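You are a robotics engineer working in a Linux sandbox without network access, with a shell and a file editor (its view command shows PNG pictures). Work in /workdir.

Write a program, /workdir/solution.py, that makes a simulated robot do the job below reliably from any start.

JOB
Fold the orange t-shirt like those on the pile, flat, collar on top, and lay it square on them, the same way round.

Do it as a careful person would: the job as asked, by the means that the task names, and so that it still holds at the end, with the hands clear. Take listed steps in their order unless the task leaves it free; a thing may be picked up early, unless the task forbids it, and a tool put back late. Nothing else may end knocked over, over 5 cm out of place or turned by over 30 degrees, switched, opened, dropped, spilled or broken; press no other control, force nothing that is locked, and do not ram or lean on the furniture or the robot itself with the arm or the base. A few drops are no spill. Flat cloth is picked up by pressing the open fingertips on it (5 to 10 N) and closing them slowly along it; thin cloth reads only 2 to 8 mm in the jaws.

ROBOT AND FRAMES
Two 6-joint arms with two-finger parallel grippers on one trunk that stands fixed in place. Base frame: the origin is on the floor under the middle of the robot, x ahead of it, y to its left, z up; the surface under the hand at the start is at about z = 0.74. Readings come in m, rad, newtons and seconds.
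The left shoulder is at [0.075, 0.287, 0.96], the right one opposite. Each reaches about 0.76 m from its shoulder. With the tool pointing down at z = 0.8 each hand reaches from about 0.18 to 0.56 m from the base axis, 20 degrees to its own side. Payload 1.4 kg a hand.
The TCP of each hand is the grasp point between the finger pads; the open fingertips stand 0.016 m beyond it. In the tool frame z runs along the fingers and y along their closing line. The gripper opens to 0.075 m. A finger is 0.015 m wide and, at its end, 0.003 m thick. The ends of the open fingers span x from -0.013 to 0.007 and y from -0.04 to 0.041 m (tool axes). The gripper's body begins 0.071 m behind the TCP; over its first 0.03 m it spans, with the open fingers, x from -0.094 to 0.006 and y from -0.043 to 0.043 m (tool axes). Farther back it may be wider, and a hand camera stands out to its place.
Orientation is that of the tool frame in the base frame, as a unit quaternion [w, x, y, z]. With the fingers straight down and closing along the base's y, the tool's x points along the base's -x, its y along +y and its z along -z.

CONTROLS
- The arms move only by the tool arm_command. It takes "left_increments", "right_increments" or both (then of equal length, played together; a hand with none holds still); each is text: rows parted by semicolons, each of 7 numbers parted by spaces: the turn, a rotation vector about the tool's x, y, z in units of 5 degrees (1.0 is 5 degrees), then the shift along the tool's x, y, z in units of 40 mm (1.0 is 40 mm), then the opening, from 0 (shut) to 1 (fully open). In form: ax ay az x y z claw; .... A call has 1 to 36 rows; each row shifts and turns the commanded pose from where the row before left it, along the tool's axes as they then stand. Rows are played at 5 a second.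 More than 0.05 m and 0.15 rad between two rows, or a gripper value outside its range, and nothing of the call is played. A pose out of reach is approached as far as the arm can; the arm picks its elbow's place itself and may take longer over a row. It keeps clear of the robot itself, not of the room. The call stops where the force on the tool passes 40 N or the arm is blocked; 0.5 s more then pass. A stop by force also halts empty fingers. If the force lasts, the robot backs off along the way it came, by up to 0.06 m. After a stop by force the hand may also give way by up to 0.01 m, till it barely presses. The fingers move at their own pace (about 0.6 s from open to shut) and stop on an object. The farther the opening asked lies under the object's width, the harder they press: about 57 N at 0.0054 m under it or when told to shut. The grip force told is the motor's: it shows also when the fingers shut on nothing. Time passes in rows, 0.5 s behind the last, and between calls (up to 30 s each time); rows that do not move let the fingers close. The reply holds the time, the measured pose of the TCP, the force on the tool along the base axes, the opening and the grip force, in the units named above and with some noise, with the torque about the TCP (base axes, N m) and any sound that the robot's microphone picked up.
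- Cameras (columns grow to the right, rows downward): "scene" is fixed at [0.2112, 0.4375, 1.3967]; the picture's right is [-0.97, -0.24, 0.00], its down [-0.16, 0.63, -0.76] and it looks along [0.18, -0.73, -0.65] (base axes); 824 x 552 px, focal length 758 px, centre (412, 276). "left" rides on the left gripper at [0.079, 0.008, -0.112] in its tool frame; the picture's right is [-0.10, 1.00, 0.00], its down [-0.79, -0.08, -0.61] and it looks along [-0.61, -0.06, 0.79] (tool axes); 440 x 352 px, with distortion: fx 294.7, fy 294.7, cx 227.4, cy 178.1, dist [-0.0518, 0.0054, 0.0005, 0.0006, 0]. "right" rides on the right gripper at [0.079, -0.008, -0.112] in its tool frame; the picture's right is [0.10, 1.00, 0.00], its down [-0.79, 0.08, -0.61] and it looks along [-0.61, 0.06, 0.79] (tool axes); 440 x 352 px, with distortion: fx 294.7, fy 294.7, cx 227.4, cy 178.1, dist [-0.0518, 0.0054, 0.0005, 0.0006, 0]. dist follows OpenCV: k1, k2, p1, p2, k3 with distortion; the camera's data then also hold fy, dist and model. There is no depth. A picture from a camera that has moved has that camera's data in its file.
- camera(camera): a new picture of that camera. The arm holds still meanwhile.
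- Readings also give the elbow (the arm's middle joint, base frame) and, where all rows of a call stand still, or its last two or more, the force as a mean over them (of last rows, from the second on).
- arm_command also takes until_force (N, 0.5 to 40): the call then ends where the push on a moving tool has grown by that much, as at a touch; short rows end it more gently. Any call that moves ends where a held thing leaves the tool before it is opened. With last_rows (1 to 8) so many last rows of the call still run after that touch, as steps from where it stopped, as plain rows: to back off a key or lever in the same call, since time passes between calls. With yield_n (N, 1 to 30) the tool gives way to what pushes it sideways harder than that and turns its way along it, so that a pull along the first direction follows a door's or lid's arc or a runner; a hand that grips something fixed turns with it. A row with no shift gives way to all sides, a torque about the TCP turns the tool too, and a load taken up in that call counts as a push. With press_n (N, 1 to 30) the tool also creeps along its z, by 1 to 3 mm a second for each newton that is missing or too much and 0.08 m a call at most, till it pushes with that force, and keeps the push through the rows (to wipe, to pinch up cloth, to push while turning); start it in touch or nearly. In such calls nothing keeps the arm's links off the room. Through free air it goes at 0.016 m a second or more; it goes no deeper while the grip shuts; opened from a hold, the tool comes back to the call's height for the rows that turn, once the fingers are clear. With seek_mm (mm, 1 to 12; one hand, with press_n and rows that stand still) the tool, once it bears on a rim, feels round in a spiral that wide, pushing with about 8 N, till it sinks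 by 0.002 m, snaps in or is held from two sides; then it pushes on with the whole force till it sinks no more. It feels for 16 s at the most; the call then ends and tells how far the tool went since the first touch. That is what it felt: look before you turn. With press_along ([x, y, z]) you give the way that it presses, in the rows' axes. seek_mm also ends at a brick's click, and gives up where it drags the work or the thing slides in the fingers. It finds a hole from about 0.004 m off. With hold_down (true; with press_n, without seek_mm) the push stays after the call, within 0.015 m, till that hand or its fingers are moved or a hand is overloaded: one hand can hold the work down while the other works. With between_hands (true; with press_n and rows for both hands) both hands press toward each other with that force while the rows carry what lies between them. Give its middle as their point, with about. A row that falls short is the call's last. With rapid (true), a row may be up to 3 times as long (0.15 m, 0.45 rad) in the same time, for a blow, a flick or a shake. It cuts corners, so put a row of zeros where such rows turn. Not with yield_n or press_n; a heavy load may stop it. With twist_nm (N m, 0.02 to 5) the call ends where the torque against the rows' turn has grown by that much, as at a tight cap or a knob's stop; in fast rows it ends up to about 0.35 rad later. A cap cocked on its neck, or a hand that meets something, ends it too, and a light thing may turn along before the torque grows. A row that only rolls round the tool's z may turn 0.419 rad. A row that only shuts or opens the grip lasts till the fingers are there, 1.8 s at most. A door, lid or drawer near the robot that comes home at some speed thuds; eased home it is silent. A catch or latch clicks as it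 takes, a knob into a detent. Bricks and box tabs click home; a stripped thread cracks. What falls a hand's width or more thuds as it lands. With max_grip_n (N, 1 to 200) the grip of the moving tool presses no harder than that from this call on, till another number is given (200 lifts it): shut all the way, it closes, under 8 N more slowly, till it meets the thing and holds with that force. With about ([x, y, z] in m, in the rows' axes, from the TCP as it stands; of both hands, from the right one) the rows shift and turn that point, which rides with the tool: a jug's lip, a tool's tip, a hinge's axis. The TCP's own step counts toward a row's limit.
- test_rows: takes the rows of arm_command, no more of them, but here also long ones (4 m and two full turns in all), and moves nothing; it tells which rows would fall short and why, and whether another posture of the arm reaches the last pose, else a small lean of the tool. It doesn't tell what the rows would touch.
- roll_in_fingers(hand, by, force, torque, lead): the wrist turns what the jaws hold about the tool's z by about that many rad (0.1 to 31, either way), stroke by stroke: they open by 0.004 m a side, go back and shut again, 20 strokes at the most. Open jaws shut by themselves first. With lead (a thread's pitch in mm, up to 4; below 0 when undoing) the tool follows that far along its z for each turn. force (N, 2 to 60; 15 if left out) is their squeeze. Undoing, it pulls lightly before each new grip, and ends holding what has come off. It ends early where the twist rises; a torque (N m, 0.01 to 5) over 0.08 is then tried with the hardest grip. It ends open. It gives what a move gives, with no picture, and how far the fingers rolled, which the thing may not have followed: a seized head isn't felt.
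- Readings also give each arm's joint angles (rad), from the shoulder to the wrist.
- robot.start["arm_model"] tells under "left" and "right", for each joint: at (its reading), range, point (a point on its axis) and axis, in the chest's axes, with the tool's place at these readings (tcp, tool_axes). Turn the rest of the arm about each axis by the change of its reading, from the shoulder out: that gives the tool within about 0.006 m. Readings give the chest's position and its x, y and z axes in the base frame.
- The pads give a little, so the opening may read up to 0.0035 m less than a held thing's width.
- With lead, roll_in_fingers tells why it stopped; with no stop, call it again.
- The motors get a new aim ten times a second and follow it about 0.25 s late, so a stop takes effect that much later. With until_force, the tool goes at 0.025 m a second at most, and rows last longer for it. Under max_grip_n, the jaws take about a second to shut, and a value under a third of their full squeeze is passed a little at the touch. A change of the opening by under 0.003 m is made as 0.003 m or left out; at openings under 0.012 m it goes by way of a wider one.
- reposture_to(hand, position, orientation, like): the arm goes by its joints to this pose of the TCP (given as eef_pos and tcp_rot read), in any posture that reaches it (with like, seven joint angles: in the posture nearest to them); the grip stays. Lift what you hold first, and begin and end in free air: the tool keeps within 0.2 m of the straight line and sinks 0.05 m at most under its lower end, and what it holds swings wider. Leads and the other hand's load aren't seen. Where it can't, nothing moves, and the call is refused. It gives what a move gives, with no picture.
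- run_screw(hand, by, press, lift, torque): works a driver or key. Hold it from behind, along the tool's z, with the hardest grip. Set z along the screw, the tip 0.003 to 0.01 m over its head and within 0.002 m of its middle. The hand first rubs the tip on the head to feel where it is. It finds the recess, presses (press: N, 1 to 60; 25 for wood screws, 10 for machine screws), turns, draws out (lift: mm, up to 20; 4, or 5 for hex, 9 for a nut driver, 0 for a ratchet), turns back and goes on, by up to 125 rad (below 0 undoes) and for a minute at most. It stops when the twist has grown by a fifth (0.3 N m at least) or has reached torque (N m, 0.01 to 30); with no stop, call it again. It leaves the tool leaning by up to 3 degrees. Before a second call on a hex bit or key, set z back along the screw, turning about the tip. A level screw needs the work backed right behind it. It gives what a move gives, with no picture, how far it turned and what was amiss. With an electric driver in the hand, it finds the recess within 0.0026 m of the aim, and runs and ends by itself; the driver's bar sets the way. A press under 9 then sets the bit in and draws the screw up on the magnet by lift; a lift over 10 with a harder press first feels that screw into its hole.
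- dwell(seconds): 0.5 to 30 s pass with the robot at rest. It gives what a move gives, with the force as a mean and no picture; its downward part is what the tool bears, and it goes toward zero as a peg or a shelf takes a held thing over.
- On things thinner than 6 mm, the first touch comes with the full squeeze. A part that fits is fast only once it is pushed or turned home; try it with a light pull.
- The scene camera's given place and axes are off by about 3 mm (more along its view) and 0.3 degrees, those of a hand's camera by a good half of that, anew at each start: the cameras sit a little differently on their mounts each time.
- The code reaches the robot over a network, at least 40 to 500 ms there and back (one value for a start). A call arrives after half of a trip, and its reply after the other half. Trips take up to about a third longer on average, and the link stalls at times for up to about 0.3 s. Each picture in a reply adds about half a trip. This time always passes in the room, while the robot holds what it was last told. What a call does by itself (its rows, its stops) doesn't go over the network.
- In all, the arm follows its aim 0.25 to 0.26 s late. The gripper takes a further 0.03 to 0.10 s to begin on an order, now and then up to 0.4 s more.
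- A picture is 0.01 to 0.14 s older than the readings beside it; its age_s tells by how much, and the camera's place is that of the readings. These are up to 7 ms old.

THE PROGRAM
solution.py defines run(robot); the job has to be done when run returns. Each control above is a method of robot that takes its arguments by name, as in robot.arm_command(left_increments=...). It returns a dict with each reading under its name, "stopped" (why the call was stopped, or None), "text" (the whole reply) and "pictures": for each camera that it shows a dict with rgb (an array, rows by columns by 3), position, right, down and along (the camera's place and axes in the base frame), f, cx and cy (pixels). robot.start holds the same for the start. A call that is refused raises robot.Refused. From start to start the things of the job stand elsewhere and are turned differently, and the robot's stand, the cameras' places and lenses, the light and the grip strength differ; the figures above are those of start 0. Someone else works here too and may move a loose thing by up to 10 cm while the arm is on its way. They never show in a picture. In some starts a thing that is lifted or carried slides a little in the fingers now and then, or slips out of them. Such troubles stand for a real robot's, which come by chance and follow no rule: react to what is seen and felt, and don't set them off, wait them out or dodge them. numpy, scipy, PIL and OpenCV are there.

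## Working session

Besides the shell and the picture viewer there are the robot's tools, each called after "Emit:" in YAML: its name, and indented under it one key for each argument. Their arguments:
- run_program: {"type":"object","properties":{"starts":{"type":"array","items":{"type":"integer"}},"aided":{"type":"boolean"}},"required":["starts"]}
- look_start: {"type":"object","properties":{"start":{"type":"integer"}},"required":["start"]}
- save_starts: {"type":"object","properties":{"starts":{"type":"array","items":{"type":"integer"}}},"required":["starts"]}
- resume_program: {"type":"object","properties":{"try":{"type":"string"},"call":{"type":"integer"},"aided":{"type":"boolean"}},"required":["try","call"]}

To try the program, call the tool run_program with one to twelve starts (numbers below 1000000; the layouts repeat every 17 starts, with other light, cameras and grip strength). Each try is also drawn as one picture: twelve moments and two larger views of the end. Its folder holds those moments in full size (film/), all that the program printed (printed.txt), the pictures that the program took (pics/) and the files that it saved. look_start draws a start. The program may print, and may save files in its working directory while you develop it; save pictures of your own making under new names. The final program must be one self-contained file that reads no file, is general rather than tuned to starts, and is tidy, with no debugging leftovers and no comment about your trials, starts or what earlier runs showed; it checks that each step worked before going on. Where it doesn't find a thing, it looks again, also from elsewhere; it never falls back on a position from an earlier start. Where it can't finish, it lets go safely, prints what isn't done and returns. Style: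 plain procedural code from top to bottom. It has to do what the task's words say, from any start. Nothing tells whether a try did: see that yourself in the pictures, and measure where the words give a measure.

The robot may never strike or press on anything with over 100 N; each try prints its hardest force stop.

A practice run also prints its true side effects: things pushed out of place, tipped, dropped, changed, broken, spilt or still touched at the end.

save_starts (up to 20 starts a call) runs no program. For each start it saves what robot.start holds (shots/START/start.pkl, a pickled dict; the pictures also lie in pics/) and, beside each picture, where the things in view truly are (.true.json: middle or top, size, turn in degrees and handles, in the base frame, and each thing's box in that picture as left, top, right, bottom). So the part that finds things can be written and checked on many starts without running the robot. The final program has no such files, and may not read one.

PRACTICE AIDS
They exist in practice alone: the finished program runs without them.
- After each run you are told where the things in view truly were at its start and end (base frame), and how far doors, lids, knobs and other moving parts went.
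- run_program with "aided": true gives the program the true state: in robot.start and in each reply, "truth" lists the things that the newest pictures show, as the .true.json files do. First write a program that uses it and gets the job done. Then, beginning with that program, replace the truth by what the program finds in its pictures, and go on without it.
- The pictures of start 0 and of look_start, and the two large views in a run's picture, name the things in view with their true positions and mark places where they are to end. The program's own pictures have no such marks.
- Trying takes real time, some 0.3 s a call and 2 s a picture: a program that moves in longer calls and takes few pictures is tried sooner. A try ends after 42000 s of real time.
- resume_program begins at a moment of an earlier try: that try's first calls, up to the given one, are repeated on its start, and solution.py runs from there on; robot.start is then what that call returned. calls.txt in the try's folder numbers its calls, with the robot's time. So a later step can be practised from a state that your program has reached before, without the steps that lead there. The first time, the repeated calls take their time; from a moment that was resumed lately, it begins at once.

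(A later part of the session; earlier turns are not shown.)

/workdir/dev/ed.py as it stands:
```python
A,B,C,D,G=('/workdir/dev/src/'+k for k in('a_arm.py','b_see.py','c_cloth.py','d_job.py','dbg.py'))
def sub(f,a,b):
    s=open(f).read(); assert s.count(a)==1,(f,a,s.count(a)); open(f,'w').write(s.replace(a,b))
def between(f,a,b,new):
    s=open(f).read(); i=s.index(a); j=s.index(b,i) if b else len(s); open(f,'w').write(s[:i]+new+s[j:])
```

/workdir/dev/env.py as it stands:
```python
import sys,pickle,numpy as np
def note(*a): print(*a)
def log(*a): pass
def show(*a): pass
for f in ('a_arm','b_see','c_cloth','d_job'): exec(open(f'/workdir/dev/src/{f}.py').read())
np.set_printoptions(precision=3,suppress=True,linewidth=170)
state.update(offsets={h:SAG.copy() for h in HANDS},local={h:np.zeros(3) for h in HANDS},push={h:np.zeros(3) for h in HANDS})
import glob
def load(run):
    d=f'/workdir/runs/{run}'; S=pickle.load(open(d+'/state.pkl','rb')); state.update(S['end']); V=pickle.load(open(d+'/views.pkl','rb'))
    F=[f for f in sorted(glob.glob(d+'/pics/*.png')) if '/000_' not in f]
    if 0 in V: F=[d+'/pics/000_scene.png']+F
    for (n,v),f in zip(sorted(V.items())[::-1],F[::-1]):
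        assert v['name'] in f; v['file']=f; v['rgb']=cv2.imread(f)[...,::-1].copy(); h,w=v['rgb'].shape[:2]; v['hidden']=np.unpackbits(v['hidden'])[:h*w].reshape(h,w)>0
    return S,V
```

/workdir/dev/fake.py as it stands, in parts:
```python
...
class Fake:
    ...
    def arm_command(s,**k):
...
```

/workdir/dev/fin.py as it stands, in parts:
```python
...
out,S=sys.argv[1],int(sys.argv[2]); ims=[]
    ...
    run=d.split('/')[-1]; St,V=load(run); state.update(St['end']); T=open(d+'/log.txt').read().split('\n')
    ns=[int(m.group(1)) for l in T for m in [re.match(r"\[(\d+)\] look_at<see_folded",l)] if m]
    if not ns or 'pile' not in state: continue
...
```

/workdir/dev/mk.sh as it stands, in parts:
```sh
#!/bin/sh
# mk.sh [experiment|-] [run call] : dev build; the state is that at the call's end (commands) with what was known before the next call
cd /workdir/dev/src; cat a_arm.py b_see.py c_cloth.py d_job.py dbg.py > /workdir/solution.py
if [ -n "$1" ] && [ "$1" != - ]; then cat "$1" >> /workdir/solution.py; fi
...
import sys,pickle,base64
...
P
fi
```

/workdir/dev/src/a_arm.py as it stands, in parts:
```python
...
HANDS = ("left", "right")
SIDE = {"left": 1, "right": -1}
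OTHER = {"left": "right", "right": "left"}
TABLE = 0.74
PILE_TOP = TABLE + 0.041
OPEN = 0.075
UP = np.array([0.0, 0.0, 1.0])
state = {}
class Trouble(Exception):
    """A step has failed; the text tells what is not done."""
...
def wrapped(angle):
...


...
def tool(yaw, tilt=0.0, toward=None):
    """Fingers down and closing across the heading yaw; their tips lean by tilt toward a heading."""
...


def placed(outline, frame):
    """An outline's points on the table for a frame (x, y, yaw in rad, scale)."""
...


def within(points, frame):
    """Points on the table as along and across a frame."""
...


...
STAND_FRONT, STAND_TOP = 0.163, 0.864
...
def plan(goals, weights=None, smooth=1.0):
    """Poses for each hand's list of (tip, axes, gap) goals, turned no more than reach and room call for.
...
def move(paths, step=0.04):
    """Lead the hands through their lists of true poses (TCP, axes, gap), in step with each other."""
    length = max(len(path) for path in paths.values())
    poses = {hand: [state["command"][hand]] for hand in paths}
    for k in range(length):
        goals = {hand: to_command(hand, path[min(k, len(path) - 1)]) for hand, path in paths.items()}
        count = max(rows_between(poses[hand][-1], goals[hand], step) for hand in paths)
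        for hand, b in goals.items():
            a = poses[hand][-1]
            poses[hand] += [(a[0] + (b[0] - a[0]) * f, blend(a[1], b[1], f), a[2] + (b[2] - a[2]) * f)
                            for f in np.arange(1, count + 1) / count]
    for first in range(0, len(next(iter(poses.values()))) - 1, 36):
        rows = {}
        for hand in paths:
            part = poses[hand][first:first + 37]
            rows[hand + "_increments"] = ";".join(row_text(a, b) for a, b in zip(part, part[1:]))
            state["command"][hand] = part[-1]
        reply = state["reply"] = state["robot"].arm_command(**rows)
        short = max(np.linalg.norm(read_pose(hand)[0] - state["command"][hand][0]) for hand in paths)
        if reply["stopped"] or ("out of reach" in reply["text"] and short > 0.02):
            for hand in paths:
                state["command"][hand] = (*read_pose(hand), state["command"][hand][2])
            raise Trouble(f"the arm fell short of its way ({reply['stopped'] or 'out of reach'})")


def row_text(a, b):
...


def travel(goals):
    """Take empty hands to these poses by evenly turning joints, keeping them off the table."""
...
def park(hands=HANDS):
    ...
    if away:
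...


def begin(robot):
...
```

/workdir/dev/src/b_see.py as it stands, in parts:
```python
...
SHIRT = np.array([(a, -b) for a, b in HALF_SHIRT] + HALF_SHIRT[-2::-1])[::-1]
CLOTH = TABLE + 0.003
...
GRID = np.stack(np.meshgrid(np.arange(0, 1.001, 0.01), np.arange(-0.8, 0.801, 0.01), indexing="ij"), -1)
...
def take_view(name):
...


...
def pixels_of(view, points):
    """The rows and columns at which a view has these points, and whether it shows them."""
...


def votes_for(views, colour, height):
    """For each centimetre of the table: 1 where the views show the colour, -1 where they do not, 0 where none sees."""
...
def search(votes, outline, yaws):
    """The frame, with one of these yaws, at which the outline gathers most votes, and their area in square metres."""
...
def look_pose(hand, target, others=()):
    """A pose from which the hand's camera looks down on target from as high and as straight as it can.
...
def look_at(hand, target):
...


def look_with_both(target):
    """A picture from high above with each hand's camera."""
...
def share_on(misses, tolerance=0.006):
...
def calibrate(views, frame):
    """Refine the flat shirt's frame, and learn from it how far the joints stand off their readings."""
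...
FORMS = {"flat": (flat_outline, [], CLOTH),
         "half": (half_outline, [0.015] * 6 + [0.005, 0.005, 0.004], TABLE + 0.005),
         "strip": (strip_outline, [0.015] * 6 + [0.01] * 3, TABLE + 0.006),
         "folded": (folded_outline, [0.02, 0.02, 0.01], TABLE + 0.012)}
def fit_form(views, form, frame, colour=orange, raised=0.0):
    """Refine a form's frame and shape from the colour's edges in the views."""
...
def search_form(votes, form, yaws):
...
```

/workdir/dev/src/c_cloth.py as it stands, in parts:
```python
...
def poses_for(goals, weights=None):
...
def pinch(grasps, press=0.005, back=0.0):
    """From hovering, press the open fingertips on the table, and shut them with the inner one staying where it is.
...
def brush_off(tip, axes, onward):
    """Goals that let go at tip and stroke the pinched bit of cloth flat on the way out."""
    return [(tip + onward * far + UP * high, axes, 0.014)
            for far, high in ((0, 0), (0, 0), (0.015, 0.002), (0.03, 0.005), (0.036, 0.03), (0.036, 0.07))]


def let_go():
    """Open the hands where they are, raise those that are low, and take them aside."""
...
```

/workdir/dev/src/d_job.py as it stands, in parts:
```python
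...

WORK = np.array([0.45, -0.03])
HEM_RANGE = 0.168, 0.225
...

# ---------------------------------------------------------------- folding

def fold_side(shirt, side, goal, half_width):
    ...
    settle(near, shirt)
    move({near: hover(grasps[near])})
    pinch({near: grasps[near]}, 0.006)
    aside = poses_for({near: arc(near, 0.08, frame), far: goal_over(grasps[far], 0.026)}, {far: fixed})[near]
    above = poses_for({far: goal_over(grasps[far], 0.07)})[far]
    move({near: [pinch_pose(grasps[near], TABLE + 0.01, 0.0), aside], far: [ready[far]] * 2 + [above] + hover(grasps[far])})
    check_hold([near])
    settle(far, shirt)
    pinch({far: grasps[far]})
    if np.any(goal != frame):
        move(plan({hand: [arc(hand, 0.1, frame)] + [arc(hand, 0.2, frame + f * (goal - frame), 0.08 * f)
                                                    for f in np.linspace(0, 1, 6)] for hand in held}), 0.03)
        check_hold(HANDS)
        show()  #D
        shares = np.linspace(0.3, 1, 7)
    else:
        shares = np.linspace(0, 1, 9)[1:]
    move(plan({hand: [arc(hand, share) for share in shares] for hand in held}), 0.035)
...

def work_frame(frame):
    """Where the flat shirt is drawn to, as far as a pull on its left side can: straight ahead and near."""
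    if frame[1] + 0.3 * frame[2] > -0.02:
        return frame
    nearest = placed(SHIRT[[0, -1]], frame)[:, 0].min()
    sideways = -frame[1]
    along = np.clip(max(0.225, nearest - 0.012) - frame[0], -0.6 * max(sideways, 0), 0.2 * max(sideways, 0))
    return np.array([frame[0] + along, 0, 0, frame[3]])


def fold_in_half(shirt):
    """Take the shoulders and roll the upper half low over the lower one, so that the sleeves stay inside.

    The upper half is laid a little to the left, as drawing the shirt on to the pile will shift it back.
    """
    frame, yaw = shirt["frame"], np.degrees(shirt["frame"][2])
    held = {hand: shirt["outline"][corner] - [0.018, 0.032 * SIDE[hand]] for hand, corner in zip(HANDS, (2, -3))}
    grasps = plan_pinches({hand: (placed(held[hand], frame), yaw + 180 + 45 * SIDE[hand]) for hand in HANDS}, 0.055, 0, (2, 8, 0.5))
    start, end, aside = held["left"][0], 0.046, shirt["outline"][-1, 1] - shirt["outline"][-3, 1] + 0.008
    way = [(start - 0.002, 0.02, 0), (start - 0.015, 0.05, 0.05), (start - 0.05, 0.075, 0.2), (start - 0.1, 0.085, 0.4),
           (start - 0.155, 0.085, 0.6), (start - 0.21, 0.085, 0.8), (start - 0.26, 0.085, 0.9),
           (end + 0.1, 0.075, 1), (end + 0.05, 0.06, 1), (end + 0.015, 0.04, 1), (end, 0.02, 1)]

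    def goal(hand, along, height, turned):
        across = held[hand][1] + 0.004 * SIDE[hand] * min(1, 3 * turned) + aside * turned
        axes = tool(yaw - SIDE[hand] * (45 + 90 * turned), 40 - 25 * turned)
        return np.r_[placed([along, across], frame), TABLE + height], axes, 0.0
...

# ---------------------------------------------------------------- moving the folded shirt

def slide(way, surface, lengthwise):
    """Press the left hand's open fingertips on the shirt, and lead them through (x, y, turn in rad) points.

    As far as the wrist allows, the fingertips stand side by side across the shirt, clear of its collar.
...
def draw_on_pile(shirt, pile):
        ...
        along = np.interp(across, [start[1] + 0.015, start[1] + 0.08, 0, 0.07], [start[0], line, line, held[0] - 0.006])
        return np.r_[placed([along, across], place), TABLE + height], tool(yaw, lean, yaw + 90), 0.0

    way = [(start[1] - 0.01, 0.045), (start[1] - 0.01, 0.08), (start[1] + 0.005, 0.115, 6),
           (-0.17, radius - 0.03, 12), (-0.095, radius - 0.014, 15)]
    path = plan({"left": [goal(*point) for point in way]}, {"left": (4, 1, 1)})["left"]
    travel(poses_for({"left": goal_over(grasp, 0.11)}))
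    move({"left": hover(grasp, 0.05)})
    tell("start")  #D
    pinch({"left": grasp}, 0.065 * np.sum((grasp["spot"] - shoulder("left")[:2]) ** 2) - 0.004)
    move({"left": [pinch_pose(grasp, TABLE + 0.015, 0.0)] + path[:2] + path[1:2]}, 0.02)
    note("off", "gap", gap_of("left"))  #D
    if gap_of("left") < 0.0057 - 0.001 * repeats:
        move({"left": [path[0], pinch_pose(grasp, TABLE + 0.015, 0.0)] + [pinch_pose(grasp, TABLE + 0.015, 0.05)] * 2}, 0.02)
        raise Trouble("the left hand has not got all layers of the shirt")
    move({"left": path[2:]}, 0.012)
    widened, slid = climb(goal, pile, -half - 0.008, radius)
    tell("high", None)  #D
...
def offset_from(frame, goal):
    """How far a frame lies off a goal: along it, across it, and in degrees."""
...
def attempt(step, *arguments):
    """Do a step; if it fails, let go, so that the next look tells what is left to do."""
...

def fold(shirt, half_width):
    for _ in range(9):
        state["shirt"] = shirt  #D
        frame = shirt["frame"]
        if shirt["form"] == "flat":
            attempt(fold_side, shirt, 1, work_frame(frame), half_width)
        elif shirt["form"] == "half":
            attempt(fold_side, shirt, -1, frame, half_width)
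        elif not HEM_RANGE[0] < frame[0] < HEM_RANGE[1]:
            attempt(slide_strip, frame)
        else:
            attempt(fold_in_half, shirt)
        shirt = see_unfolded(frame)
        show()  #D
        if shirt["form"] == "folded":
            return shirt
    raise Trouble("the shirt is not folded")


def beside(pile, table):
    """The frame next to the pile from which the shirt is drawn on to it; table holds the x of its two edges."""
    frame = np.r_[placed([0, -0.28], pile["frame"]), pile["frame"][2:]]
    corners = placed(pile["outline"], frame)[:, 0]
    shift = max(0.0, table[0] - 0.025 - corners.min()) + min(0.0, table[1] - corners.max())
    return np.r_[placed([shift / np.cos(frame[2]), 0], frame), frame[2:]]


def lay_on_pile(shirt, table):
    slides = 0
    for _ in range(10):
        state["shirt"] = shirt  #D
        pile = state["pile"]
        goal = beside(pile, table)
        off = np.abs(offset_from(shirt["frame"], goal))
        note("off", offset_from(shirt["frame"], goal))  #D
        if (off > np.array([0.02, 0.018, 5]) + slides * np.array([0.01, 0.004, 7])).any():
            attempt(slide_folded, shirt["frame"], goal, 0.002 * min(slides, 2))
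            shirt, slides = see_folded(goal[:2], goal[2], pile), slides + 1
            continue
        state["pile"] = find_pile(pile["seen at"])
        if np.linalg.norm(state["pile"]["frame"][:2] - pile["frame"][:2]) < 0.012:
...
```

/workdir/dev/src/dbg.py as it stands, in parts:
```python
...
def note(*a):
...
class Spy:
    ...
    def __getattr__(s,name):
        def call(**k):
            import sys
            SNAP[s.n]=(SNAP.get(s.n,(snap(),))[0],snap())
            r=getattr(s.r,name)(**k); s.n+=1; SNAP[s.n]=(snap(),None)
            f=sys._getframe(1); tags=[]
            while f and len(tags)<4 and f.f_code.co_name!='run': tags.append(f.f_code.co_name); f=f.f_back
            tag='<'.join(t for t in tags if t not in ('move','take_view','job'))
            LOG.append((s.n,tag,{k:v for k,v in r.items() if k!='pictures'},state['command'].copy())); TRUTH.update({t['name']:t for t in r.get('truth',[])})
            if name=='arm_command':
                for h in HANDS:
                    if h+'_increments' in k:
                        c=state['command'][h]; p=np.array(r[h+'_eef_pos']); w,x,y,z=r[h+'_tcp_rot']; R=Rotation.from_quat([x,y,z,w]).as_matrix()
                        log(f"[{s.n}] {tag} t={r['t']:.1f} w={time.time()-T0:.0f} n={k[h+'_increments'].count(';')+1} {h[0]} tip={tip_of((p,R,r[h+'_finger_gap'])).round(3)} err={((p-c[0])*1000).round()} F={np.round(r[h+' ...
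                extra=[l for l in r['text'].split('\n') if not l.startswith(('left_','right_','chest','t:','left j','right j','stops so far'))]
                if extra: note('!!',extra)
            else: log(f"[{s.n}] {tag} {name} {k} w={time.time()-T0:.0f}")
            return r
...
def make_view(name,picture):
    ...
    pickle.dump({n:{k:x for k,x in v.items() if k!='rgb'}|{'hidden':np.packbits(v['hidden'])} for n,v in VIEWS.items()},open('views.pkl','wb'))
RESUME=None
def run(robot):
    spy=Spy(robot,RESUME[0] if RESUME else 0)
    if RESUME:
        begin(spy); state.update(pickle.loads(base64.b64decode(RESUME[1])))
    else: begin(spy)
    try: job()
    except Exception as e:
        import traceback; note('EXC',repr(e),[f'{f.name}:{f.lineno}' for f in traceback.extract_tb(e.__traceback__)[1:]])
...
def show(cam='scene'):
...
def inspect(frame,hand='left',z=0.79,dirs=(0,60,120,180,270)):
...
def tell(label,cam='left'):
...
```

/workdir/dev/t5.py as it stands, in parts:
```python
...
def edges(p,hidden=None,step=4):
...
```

View /tmp/o.png

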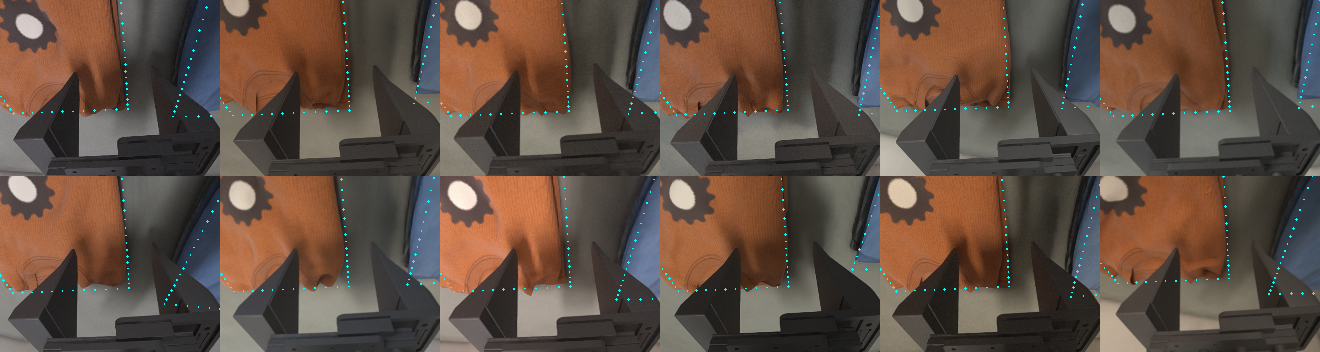

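```bash
cd /workdir/dev && python3 - <<'E'
import sys; sys.path.insert(0,'.')
from ed import *
between(D,'WORK = np.array([0.45, -0.03])','# ---------------------------------------------------------------- folding','''WORK_VIEWS = np.array([(0.45, -0.03), (0.39, -0.1), (0.48, 0.05)])
PILE_VIEWS = np.array([(0.43, 0.4), (0.33, 0.48), (0.52, 0.32), (0.45, 0.1)])


def find_shirt():
    """Find the flat shirt from high and low with both hands' cameras, and set the arms' readings right by it."""
    scene = make_view("scene", state["robot"].start["pictures"]["scene"])
    for target in WORK_VIEWS:
        views = []
        for hand in HANDS:
            park([OTHER[hand]])
            views.append(look_at(hand, target))
            travel({hand: (np.array([0.27, 0.07 * SIDE[hand], 0.96]), tool(0), OPEN)})
            views.append(take_view(hand))
        park()
        frame, _ = search(votes_for(views, orange, CLOTH), SHIRT, np.arange(-180, 180, 4))
        frame, offsets, misses = calibrate(views + [scene], frame)
        note("survey", frame, [round(share_on([miss]), 2) for miss in misses])  #D
        if min(share_on([miss]) for miss in misses[:-1]) > 0.5:
            state["offsets"] = offsets
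            return {"form": "flat", "frame": frame, "outline": SHIRT}
        scene = take_view("scene")
    raise Trouble("the orange t-shirt is not found lying flat")


def find_again(frame):
    """Tell how far the shirt, last seen at frame, has been folded, and where it lies."""
    for target in WORK_VIEWS:
        views = look_with_both(target)
        votes = votes_for(views, orange, CLOTH)
        found = {form: search_form(votes, form, np.degrees(frame[2]) + np.arange(-24, 25, 3)) for form in FORMS}
        note("forms", np.array([area for _, area in found.values()]))  #D
        form = max(found, key=lambda name: found[name][1])
        shirt = fit_form(views, form, np.r_[found[form][0][:3], frame[3]])
        if shirt["match"] > 0.45:
            shirt["frame"][2] += np.pi * (form == "folded")
            return shirt
    raise Trouble("the shirt is out of shape")


def print_share(view, colour, frame, height):
    """How much of the place where a folded shirt has its print, toward the fold, is not of the shirt's colour."""
    spots = placed(np.mgrid[-0.07:-0.035:0.005, -0.015:0.016:0.005].reshape(2, -1).T, frame)
    where, shown = pixels_of(view, np.c_[spots, np.full(len(spots), height)])
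    return np.mean(shown & ~colour(view["rgb"])[where])


def find_folded(colour, targets, near, raised_at):
    """Look down on one target after the other for a folded shirt, and once more if it lies not so near to the target.

    raised_at(place) tells how far above the table it would lie there. Returns None if it is not found.
    """
    for target in targets:
        for again in (False, True):
            view = look_at("left", target)
            frame, area = search_form(votes_for([view], colour, TABLE + 0.03), "folded", np.arange(-90, 90, 4))
            if area < 0.005 or again or np.linalg.norm(frame[:2] - target) < near:
                break
            target = frame[:2]
        if area > 0.02:
            raised = raised_at(frame[:2])
            fits = [fit_form([view], "folded", frame + [0, 0, k * np.pi / 2, 0], colour, raised) for k in range(4)]
            shares = [print_share(view, colour, fit["frame"], TABLE + 0.02 + raised) for fit in fits]
            found = fits[np.argmax(shares)]
            found["frame"][2] = wrapped(found["frame"][2])
            note("folded", found["frame"], round(found["match"], 2), np.array(shares))  #D
            if found["match"] > 0.35 and max(shares) > 0.4:
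                return found | {"seen at": target, "raised": raised}
    return None


def find_pile():
    targets = [state["pile"]["seen at"], *PILE_VIEWS] if "pile" in state else PILE_VIEWS
    pile = find_folded(blue, targets, 0.025, lambda place: PILE_TOP - TABLE - 0.02)
    if pile is None:
        raise Trouble("the pile is not found")
    state["pile"] = pile
    return pile


def find_folded_shirt(target):
    def raised_at(place):
        return (PILE_TOP - TABLE) * (np.linalg.norm(place - state["pile"]["frame"][:2]) < 0.12)

    shirt = find_folded(orange, [target, WORK_VIEWS[2], state["pile"]["seen at"]], 0.1, raised_at)
    if shirt is None:
        raise Trouble("the shirt is not found neatly folded")
    return shirt


def check_place(view, thing, colour, height, least):
    """Make sure that a folded shirt still fills its place in the view, and nothing else of its colour shows."""
    votes = votes_for([view], colour, height)
    inside = (np.abs(within(GRID, thing["frame"])) < thing["outline"][2]).all(-1) & (votes != 0)
    note("place", (np.sum(inside & (votes > 0)) + 10) / (np.sum(inside | (votes > 0)) + 10))  #D
    if np.sum(inside & (votes > 0)) + 10 < least * (np.sum(inside | (votes > 0)) + 10):
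        raise Trouble("a shirt is no longer where it was seen")


''')
sub(D,'''    tell("start")  #D
''','''    view = take_view("left")
    tell("start", None)  #D
    check_place(view, shirt, orange, TABLE + 0.012, 0.68)
    check_place(view, pile, blue, PILE_TOP - 0.008, 0.45)
''')
sub(D,'start, end, aside = held["left"][0], 0.046,','start, end, aside = held["left"][0], 0.055,')
sub(D,'    pinch({far: grasps[far]})\n','    pinch({far: grasps[far]}, back=0.005)\n')
sub(D,'def work_frame(frame):','def work_frame(frame):')
sub(D,'# ---------------------------------------------------------------- moving the folded shirt\n','# ---------------------------------------------------------------- moving the folded shirt\n\nHEM_RANGE = 0.168, 0.225\n\n')
between(D,'def fold(shirt, half_width):',None,'''def fold(shirt, half_width):
    """Fold in the left side, the right side and the upper half; a look after each step tells which is next."""
    for _ in range(10):
        state["shirt"] = shirt  #D
        frame = shirt["frame"]
        if shirt["form"] == "flat":
            attempt(fold_side, shirt, 1, work_frame(frame), half_width)
        elif shirt["form"] == "half":
            attempt(fold_side, shirt, -1, frame, half_width)
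        elif not HEM_RANGE[0] < frame[0] < HEM_RANGE[1]:
            attempt(slide_strip, frame)
        else:
            attempt(fold_in_half, shirt)
        shirt = find_again(frame)
        show()  #D
        if shirt["form"] == "folded":
            return shirt
    raise Trouble("the folds keep failing")


def beside(pile, table):
    """The frame next to the pile from which the shirt is drawn on to it; table holds the x of its two edges."""
    frame = np.r_[placed([0, -0.28], pile["frame"]), pile["frame"][2:]]
    corners = placed(pile["outline"], frame)[:, 0]
    shift = max(0.0, table[0] - 0.025 - corners.min()) + min(0.0, table[1] - corners.max())
    return np.r_[placed([shift / np.cos(frame[2]), 0], frame), frame[2:]]


def lay_on_pile(shirt, table):
    """Slide the folded shirt beside the pile, the same way round, and draw it on to the pile."""
    slides = 0
    for _ in range(10):
        state["shirt"] = shirt  #D
        pile = find_pile()
        goal = beside(pile, table)
        off = np.abs(offset_from(shirt["frame"], goal))
        note("off", offset_from(shirt["frame"], goal))  #D
        if (off > np.array([0.02, 0.018, 5]) + min(slides, 2) * np.array([0.01, 0.004, 7])).any():
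            attempt(slide_folded, shirt["frame"], goal, 0.002 * min(slides, 2))
            shirt, slides = find_folded_shirt(goal[:2]), slides + 1
        else:
            attempt(draw_on_pile, shirt, pile)
            shirt = find_folded_shirt(goal[:2] if state["repeats"] else pile["seen at"])
        if shirt["raised"]:
            note("off", "pile", offset_from(shirt["frame"], pile["frame"]), shirt["outline"][2] * 2); tell("end", None)  #D
            return shirt
    raise Trouble("the shirt does not get on to the pile")


def check_square(shirt, pile):
    """Compare the shirt's edges, size and way round with those of the shirt under it."""
    along, across, degrees = offset_from(shirt["frame"], pile["frame"])
    larger = shirt["outline"][2] - pile["outline"][2]
    worst = np.max([np.abs([along, across]) + np.abs(larger), 2 * np.abs(larger)])
    if worst > 0.025 or abs(degrees) > 12:
        raise Trouble(f"it is off by up to {100 * worst:.1f} cm and {abs(degrees):.0f} degrees")


def run(robot):
    begin(robot)
    undone = "the t-shirt is neither folded nor on the pile"
    try:
        shirt = find_shirt()
        reach = placed(SHIRT, shirt["frame"])[:, 0]
        table = reach.min() - 0.035, reach.max() + 0.02
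        half_width = np.clip(find_pile()["outline"][1, 1] + 0.002, 0.1, 0.11)
        park()
        state.update(half_width=half_width, table=table)  #D
        shirt = fold(shirt, half_width)
        undone = "the folded t-shirt does not lie square on the pile"
        shirt = lay_on_pile(shirt, table)
        check_square(shirt, state["pile"])
        print("The t-shirt lies folded on the pile.")
    except (Trouble, robot.Refused) as trouble:
        print(f"Not done: {undone} ({trouble}).")
        with suppress(Trouble, robot.Refused):
            let_go()
''')
sub(C,'''    return [(tip + onward * far + UP * high, axes, 0.014)
''','''    return [(np.maximum(tip + onward * far + UP * high, [STAND_FRONT + 0.06 if high > 0.01 else 0, -1, 0]), axes, 0.014)
''')
sub(C,'stroke the pinched bit of cloth flat on the way out."""','stroke the pinched bit of cloth flat on the way out, rising clear of the stand."""')
sub(A,'''        rows = {}
        for hand in paths:
            part = poses[hand][first:first + 37]
            rows[hand + "_increments"] = ";".join(row_text(a, b) for a, b in zip(part, part[1:]))
            state["command"][hand] = part[-1]
        reply = state["reply"] = state["robot"].arm_command(**rows)
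''','''        parts = {hand: poses[hand][first:first + 37] for hand in paths}
        rows = {hand + "_increments": ";".join(map(row_text, part, part[1:])) for hand, part in parts.items()}
        state["command"] |= {hand: part[-1] for hand, part in parts.items()}  #D
        reply = state["reply"] = state["robot"].arm_command(**rows)
        state["command"] |= {hand: part[-1] for hand, part in parts.items()}
''')
sub(G,'''RESUME=None
def run(robot):
    spy=Spy(robot,RESUME[0] if RESUME else 0)
    if RESUME:
        begin(spy); state.update(pickle.loads(base64.b64decode(RESUME[1])))
    else: begin(spy)
    try: job()
''','''RESUME=None; _run=run
def after(): pass
def job(): lay_on_pile(state['shirt'],state['table'])
def run(robot):
    spy=Spy(robot,RESUME[0] if RESUME else 0)
    try:
        if RESUME:
            begin(spy); state.update(pickle.loads(base64.b64decode(RESUME[1]))); job()
        else: _run(spy)
        after()
''')
sub(G,"len(tags)<4 and f.f_code.co_name!='run'","len(tags)<4 and f.f_code.co_name not in ('run','_run')")
for f in ('fin.py','t27.py'):
    sub(f,'look_at<see_folded','look_at<(?:see_folded|find_folded<find_folded_shirt)')
open('src/x64.py','w').write('''
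def after():
    place=state["pile"]["frame"]; yaw=np.degrees(place[2])
    inspect(place,dirs=(230,))
    def g(a,c,h): return np.r_[placed([a,c],place),PILE_TOP+h],tool(yaw),OPEN
    travel(poses_for({"left":g(-0.09,0,0.12)}))
    for a,c in ((-0.09,-0.04),(-0.09,0.0),(-0.09,0.04)):
        move(plan({"left":[g(a,c,h) for h in (0.07,0.03,0.01,0.0,0.0)]},{"left":(8,4,1)}))
        move(plan({"left":[g(a,c,h) for h in (0.03,0.07)]},{"left":(8,4,1)}))
    travel({"left":look_pose("left",state["pile"]["seen at"])}); tell("pat")
    inspect(place,dirs=(230,))
''')
E
grep -n "WORK\b" src/[a-d]_*.py; ./mk.sh x64.py && python3 fake.py 2>&1 | tail -30 | cut -c1-200
```

```text
Not done: the folded t-shirt does not lie square on the pile (the shirt is not found neatly folded).
2 folded t=214 {}
Not done: the folded t-shirt does not lie square on the pile (the shirt is not found neatly folded).
3 folded t=208 {'r1': (0.005, 42)}
Not done: the folded t-shirt does not lie square on the pile (the shirt is not found neatly folded).
4 folded t=237 {'r1': (0.005, 20)}
Not done: the folded t-shirt does not lie square on the pile (the shirt is not found neatly folded).
5 folded t=214 {}
Not done: the folded t-shirt does not lie square on the pile (the shirt is not found neatly folded).
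6 folded t=207 {'r1': (0.004, 42)}
Not done: the folded t-shirt does not lie square on the pile (the shirt is not found neatly folded).
7 folded t=210 {}
Not done: the folded t-shirt does not lie square on the pile (the shirt is not found neatly folded).
8 folded t=211 {}
Not done: the folded t-shirt does not lie square on the pile (the shirt is not found neatly folded).
9 folded t=213 {}
Not done: the folded t-shirt does not lie square on the pile (the shirt is not found neatly folded).
10 folded t=236 {}
Not done: the folded t-shirt does not lie square on the pile (the shirt is not found neatly folded).
11 folded t=215 {'r1': (0.004, 42)}
Not done: the folded t-shirt does not lie square on the pile (the shirt is not found neatly folded).
12 folded t=216 {}
Not done: the folded t-shirt does not lie square on the pile (the shirt is not found neatly folded).
13 folded t=213 {'r1': (0.005, 42)}
Not done: the folded t-shirt does not lie square on the pile (the shirt is not found neatly folded).
14 folded t=206 {}
Not done: the folded t-shirt does not lie square on the pile (the shirt is not found neatly folded).
15 folded t=212 {'r1': (0.005, 20)}
Not done: the folded t-shirt does not lie square on the pile (the shirt is not found neatly folded).
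16 folded t=208 {}
```

```bash
cd /workdir/dev && wc -l src/*.py dbg.py fake.py 2>/dev/null; cat mk.sh; cat src/a_arm.py
```

```text
  324 src/a_arm.py
  301 src/b_see.py
  113 src/c_cloth.py
  419 src/d_job.py
   74 src/dbg.py
   35 src/x50.py
   36 src/x51.py
   36 src/x52.py
   27 src/x53.py
   28 src/x60.py
   38 src/x61.py
   39 src/x62.py
   12 src/x63.py
   11 src/x64.py
   64 fake.py
 1557 total
#!/bin/sh
# mk.sh [experiment|-] [run call] : dev build; the state is that at the call's end (commands) with what was known before the next call
cd /workdir/dev/src; cat a_arm.py b_see.py c_cloth.py d_job.py dbg.py > /workdir/solution.py
if [ -n "$1" ] && [ "$1" != - ]; then cat "$1" >> /workdir/solution.py; fi
if [ -n "$2" ]; then python3 - "$2" "$3" >> /workdir/solution.py <<'P'
import sys,pickle,base64
S=pickle.load(open(f'/workdir/runs/{sys.argv[1]}/state.pkl','rb')); n=int(sys.argv[2])
a,b=S[n]; s={**(b or S['end']),**{k:a[k] for k in ('command','local','push')}}
print(f"RESUME=({n},{base64.b64encode(pickle.dumps(s))!r})")
P
fi
from contextlib import suppress

import cv2
import numpy as np
from scipy.linalg import block_diag
from scipy.spatial.transform import Rotation

HANDS = ("left", "right")
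SIDE = {"left": 1, "right": -1}
OTHER = {"left": "right", "right": "left"}
TABLE = 0.74
PILE_TOP = TABLE + 0.041
OPEN = 0.075
UP = np.array([0.0, 0.0, 1.0])

state = {}


class Trouble(Exception):
    """A step has failed; the text tells what is not done."""


# ---------------------------------------------------------------- geometry

def turn(vector):
    return Rotation.from_rotvec(vector).as_matrix()


def heading(degrees):
    return np.array([np.cos(np.radians(degrees)), np.sin(np.radians(degrees)), 0.0])


def bearing(vector):
    return np.degrees(np.arctan2(vector[1], vector[0]))


def wrapped(angle):
    return (angle + np.pi) % (2 * np.pi) - np.pi


def unit(vector):
    return vector / (np.linalg.norm(vector, axis=-1, keepdims=True) + 1e-12)


def tool(yaw, tilt=0.0, toward=None):
    """Fingers down and closing across the heading yaw; their tips lean by tilt toward a heading."""
    axis = heading((yaw if toward is None else toward) - 90)
    return turn(np.radians(tilt) * axis) @ turn(np.radians(yaw) * UP) @ np.diag([-1.0, 1.0, -1.0])


def placed(outline, frame):
    """An outline's points on the table for a frame (x, y, yaw in rad, scale)."""
    c, s = np.cos(frame[2]), np.sin(frame[2])
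    return frame[:2] + frame[3] * np.asarray(outline) @ np.array([[c, s], [-s, c]])


def within(points, frame):
    """Points on the table as along and across a frame."""
    return placed(np.asarray(points)[..., :2] - frame[:2], np.array([0, 0, -frame[2], 1]))


def blend(a, b, share):
    return a @ turn(share * Rotation.from_matrix(a.T @ b).as_rotvec())


# ---------------------------------------------------------------- the arms' build

UPPER_ARM, FOREARM, FOREARM_BEND = 0.264, 0.2523, 0.2409
WRIST, HAND_LENGTH, HAND_OFFSET = 0.074, 0.1664, 0.0439
# Balls that stand for the hand: x, y, z (tool axes), radius, and the way that they follow the opening.
HAND_BALLS = np.array([[x, s * y, z, radius, s * follows] for s in (-1, 1) for x, y, z, radius, follows in (
    (0.003, 0.002, 0.011, 0.01, 0.5), (-0.002, 0.018, -0.02, 0.012, 0.5), (-0.062, 0.023, -0.057, 0.008, 0.5),
    (-0.004, 0.051, -0.053, 0.014, 0), (-0.085, 0.051, -0.068, 0.012, 0))]
    + [[-0.05, 0, -0.11, 0.028, 0], [-0.046, 0, -0.17, 0.036, 0], [0.089, 0, -0.125, 0.012, 0], [0.028, 0, -0.115, 0.013, 0]])
FINGERTIPS = [0, 5]
SAG = np.array([0, 0.01, 0, 0.025, 0, 0])
STAND_FRONT, STAND_TOP = 0.163, 0.864
WALL_RANGE = 0.56, 0.69


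def shoulder(hand):
    return np.array([0.06, 0.3 * SIDE[hand], 0.96])


def joints(hand, position, axes):
    """Joint angles for tool poses, and how far the elbow has to stretch."""
    x, y, z = axes[..., 0], axes[..., 1], axes[..., 2]
    wrist = position - HAND_LENGTH * z - HAND_OFFSET * x - shoulder(hand)
    swing = np.arctan2(wrist[..., 1], wrist[..., 0])
    c, s = np.cos(swing), np.sin(swing)
    pitch = np.arctan2(-z[..., 2], z[..., 0] * c + z[..., 1] * s)
    yaw = np.arcsin(np.clip(z[..., 1] * c - z[..., 0] * s, -1, 1))
    back = np.stack([np.sin(pitch) * c, np.sin(pitch) * s, np.cos(pitch)], -1)
    roll = np.arctan2((y * back).sum(-1), -(x * back).sum(-1))
    out = np.hypot(wrist[..., 0], wrist[..., 1]) - 0.02 - WRIST * np.cos(pitch)
    high = wrist[..., 2] + WRIST * np.sin(pitch)
    stretch = np.hypot(out, high)
    span, rise = np.clip(stretch, 0.05, UPPER_ARM + FOREARM - 1e-6), np.arctan2(high, out)
    upper = rise + np.arccos(np.clip((UPPER_ARM ** 2 + span ** 2 - FOREARM ** 2) / (2 * UPPER_ARM * span), -1, 1))
    fore = rise - np.arccos(np.clip((FOREARM ** 2 + span ** 2 - UPPER_ARM ** 2) / (2 * FOREARM * span), -1, 1))
    fore = fore - FOREARM_BEND
    return np.stack([swing, np.pi / 2 - upper, upper - fore, pitch + fore, yaw, roll], -1), stretch


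def links_of(hand, angles):
    """The places of shoulder, elbow and wrist, the way the wrist points, and the normal of the arm's plane."""
    swing, lift, elbow, pitch = (angles[..., k, None] for k in range(4))
    out = np.cos(swing) * [1, 0, 0] + np.sin(swing) * [0, 1, 0]
    upper = np.pi / 2 - lift
    fore = upper - elbow
    ways = [np.cos(a) * out + np.sin(a) * UP for a in (upper, fore + FOREARM_BEND, fore - pitch)]
    root = shoulder(hand) + 0.02 * out
    bend = root + UPPER_ARM * ways[0]
    return root, bend, bend + FOREARM * ways[1], ways[2], np.cross(UP, out)


def tool_pose(hand, angles):
    """Tool poses for joint angles."""
    _, _, wrist, way, across = links_of(hand, angles)
    yaw, roll = angles[..., 4, None], angles[..., 5, None]
    back = np.cross(way, across)
    z = np.cos(yaw) * way + np.sin(yaw) * across
    x = -np.cos(roll) * back + np.sin(roll) * np.cross(back, z)
    return wrist + WRIST * way + HAND_LENGTH * z + HAND_OFFSET * x, np.stack([x, np.cross(z, x), z], -1)


def balls_of(hand, position, axes, gap):
    """Centres and radii of balls that fill the hand and the arm, for true poses, as the controller sees them."""
    angles = joints(hand, position - state["local"][hand], axes)[0] - state["offsets"][hand]
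    position, axes = tool_pose(hand, angles)
    local = HAND_BALLS[:, :3] + np.multiply.outer(gap, HAND_BALLS[:, 4:] * [0, 1, 0])
    root, bend, wrist, way, across = links_of(hand, angles)
    arm = [(wrist, 0.03), (wrist + WRIST * way + 0.063 * np.cross(way, across), 0.036), (bend, 0.07)]
    arm += [(bend + f * (wrist - bend), 0.045) for f in (0.25, 0.5, 0.75)]
    arm += [(bend + f * (root - bend), 0.045) for f in (0.25, 0.5)]
    centres = np.concatenate([position[..., None, :] + np.einsum("...ij,...kj->...ki", axes, local),
                              np.stack([centre for centre, _ in arm], -2)], -2)
    return centres, np.r_[HAND_BALLS[:, 3], [radius for _, radius in arm]]


def overlaps(a, b):
    """By how many metres each pair from two sets of balls is closer than it should be."""
    apart = np.linalg.norm(a[0][..., :, None, :] - b[0][..., None, :, :], axis=-1)
    return (0.018 + a[1][:, None] + b[1] - apart).reshape(*apart.shape[:-2], -1)


def shifted(hand, position, axes, offsets):
    """The pose that results when the joints stand off by these angles."""
    angles = joints(hand, position, axes)[0]
    (p0, r0), (p1, r1) = tool_pose(hand, angles), tool_pose(hand, angles + offsets)
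    return position + p1 - p0, r1 @ np.swapaxes(r0, -1, -2) @ axes


def strains(hand, position, axes, gap):
    """By how many metres true poses overstep the arm's reach, its joints' ends, the stand, table, pile and wall."""
    angles, stretch = joints(hand, position - state["local"][hand], axes)
    angles = angles - state["offsets"][hand]
    centres, radii = balls = balls_of(hand, position, axes, gap)
    front, top = centres[..., 0] - STAND_FRONT - 0.004, centres[..., 2] - STAND_TOP - 0.009
    stand = np.where((front > 0) & (top > 0), np.hypot(front, top), np.maximum(front, top))
    table = np.delete(TABLE - 0.004 + radii - centres[..., 2], FINGERTIPS, -1)
    if "pile" in state:
        beyond = np.abs(within(centres[..., :len(HAND_BALLS), :], state["pile"]["frame"])) - state["pile"]["outline"][2]
        beyond = np.concatenate([beyond, centres[..., :len(HAND_BALLS), 2:] - PILE_TOP], -1)
        clear = np.linalg.norm(np.maximum(beyond, 0), axis=-1) + np.minimum(beyond.max(-1), 0)
        wall = np.clip(state["pile"]["frame"][1] + 0.19, *WALL_RANGE)
        table = np.concatenate([table, HAND_BALLS[:, 3] - 0.004 - clear, centres[..., 1] + radii - wall], -1)
    reach = np.stack([0.19 - stretch, stretch - 0.508, 0.2 * (-1.2 - angles[..., 1])], -1)
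    return np.concatenate([reach, 0.2 * (np.abs(angles[..., 3:]) - [1.5, 1.45, 2.0]), radii - stand, table], -1), balls


def tcp_for(tip, axes, gap=0.0):
    """The TCP that puts the middle between the fingertips over tip, their lowest corner at its height."""
    lever = axes @ np.array([-0.003, 0, 0.016])
    lever[..., 2] -= 0.01 * np.abs(axes[..., 2, 0]) + (gap / 2 + 0.002) * np.abs(axes[..., 2, 1])
    return tip - lever


def tip_of(pose):
    return pose[0] - tcp_for(np.zeros(3), pose[1], pose[2])


def plan(goals, weights=None, smooth=1.0):
    """Poses for each hand's list of (tip, axes, gap) goals, turned no more than reach and room call for.

    A hand's weights tell how much a turn about the vertical, the tool's x and the tool's y is shunned.
    """
    hands, count = list(goals), max(len(path) for path in goals.values())
    tips, wanted, gaps = ({hand: np.array([path[min(k, len(path) - 1)][part] for k in range(count)])
                           for hand, path in goals.items()} for part in range(3))
    size = 3 * len(hands)

    def poses_of(turns):
        poses = {}
        for k, hand in enumerate(hands):
            yaw, lean, tilt = (turn((turns[..., 3 * k + i, None] * axis).reshape(-1, 3)).reshape(*turns.shape[:-1], 3, 3)
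                               for i, axis in enumerate((UP, [1, 0, 0], [0, 1, 0])))
            axes = yaw @ wanted[hand] @ lean @ tilt
            poses[hand] = tcp_for(tips[hand], axes, gaps[hand]), axes, gaps[hand]
        return poses

    def faults_of(turns):
        faults, balls = zip(*[strains(hand, *pose) for hand, pose in poses_of(turns).items()])
        return np.concatenate(faults + ((overlaps(*balls),) if len(balls) == 2 else ()), -1)

    prior = np.kron(np.eye(count), np.diag(np.ravel([(weights or {}).get(hand, (1, 1, 1)) for hand in hands]) ** 2))
    steps = np.kron(np.diff(np.eye(count), axis=0), np.eye(size))
    prior = prior + smooth ** 2 * steps.T @ steps
    turns = np.zeros((count, size))
    for round_ in range(45):
        faults = faults_of(turns + 1e-4 * np.eye(size + 1, size, -1)[:, None])
        softness = 0.0012 + 0.01 * 0.85 ** round_
        costs = 0.15 * np.logaddexp(0, faults / softness)
        slopes = (costs[1:] - costs[0]) / 1e-4
        normal = prior + block_diag(*np.einsum("ink,jnk->nij", slopes, slopes))
        step = -np.linalg.solve(normal, prior @ turns.ravel() + np.einsum("ink,nk->ni", slopes, costs[0]).ravel())
        turns += 0.6 * step.reshape(count, size) / max(1, np.abs(step).max() / 0.25)
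    worst = faults_of(turns).max(-1)
    if worst.max() > 0.004:
        raise Trouble("out of reach: " + ", ".join(f"{hand} hand at {tips[hand][worst.argmax()].round(2)}" for hand in hands))
    return {hand: list(zip(*poses)) for hand, poses in poses_of(turns).items()}


def pose_near(hand, tip, axes, gap=0.0):
    return plan({hand: [(tip, axes, gap)]})[hand][0]


# ---------------------------------------------------------------- moving

def read_pose(hand):
    w, x, y, z = state["reply"][hand + "_tcp_rot"]
    return np.array(state["reply"][hand + "_eef_pos"]), Rotation.from_quat([x, y, z, w]).as_matrix()


def gap_of(hand):
    return state["reply"][hand + "_finger_gap"]


def true_pose(hand):
    position, axes = shifted(hand, *read_pose(hand), state["offsets"][hand])
    return position + state["local"][hand], axes, gap_of(hand)


def to_command(hand, pose):
    position, axes = shifted(hand, pose[0] - state["local"][hand], pose[1], -state["offsets"][hand])
    return position + state["push"][hand], axes, pose[2]


def aim_of(hand):
    """The true pose that the hand was last sent to."""
    position, axes, gap = state["command"][hand]
    position, axes = shifted(hand, position - state["push"][hand], axes, state["offsets"][hand])
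    return position + state["local"][hand], axes, gap


def rows_between(a, b, step):
    angle = Rotation.from_matrix(a[1].T @ b[1]).magnitude()
    return max(1, int(np.ceil(max(np.linalg.norm(b[0] - a[0]) / step, angle / 0.145) - 0.02)))


def move(paths, step=0.04):
    """Lead the hands through their lists of true poses (TCP, axes, gap), in step with each other."""
    length = max(len(path) for path in paths.values())
    poses = {hand: [state["command"][hand]] for hand in paths}
    for k in range(length):
        goals = {hand: to_command(hand, path[min(k, len(path) - 1)]) for hand, path in paths.items()}
        count = max(rows_between(poses[hand][-1], goals[hand], step) for hand in paths)
        for hand, b in goals.items():
            a = poses[hand][-1]
            poses[hand] += [(a[0] + (b[0] - a[0]) * f, blend(a[1], b[1], f), a[2] + (b[2] - a[2]) * f)
                            for f in np.arange(1, count + 1) / count]
    for first in range(0, len(next(iter(poses.values()))) - 1, 36):
        parts = {hand: poses[hand][first:first + 37] for hand in paths}
        rows = {hand + "_increments": ";".join(map(row_text, part, part[1:])) for hand, part in parts.items()}
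        state["command"] |= {hand: part[-1] for hand, part in parts.items()}  #D
        reply = state["reply"] = state["robot"].arm_command(**rows)
        state["command"] |= {hand: part[-1] for hand, part in parts.items()}
        short = max(np.linalg.norm(read_pose(hand)[0] - state["command"][hand][0]) for hand in paths)
        if reply["stopped"] or ("out of reach" in reply["text"] and short > 0.02):
            for hand in paths:
                state["command"][hand] = (*read_pose(hand), state["command"][hand][2])
            raise Trouble(f"the arm fell short of its way ({reply['stopped'] or 'out of reach'})")


def row_text(a, b):
    angles = np.degrees(Rotation.from_matrix(a[1].T @ b[1]).as_rotvec()) / 5
    shift = a[1].T @ (b[0] - a[0]) / 0.04
    return " ".join(f"{value:.5f}" for value in (*angles, *shift, np.clip(b[2] / OPEN, 0, 1)))


def travel(goals):
    """Take empty hands to these poses by evenly turning joints, keeping them off the table."""
    paths = {}
    for hand, goal in goals.items():
        state["local"][hand], state["push"][hand] = np.zeros(3), np.zeros(3)
        start = aim_of(hand)
        a, b = joints(hand, *start[:2])[0], joints(hand, *goal[:2])[0]
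        positions, axes = tool_pose(hand, a + (b - a) * np.linspace(0, 1, 121)[1:-1, None])
        lowest = min(start[0][2], goal[0][2], 0.9)
        paths[hand] = [start] + [(np.maximum(p, [-1, -1, lowest]), r, goal[2]) for p, r in zip(positions, axes)] + [goal]
    keep = [0]
    for k in range(1, 120):
        if any(rows_between(path[keep[-1]], path[k + 1], 0.045) > 1 for path in paths.values()):
            keep.append(k)
    move({hand: [path[k] for k in keep[1:] + [120]] for hand, path in paths.items()}, 0.048)


def parked(hand):
    return np.array([0.3, 0.45 * SIDE[hand], 0.95]), tool(20 * SIDE[hand], 15), OPEN


def park(hands=HANDS):
    away = [hand for hand in hands if np.linalg.norm(aim_of(hand)[0] - parked(hand)[0]) > 0.03]
    if away:
        travel({hand: parked(hand) for hand in away})


def begin(robot):
    state.update(robot=robot, reply=robot.start, offsets={}, local={}, push={}, command={}, repeats=0)
    for hand in HANDS:
        state["offsets"][hand] = SAG.copy()
        state["local"][hand], state["push"][hand] = np.zeros(3), np.zeros(3)
        state["command"][hand] = (*read_pose(hand), min(gap_of(hand), OPEN))
```

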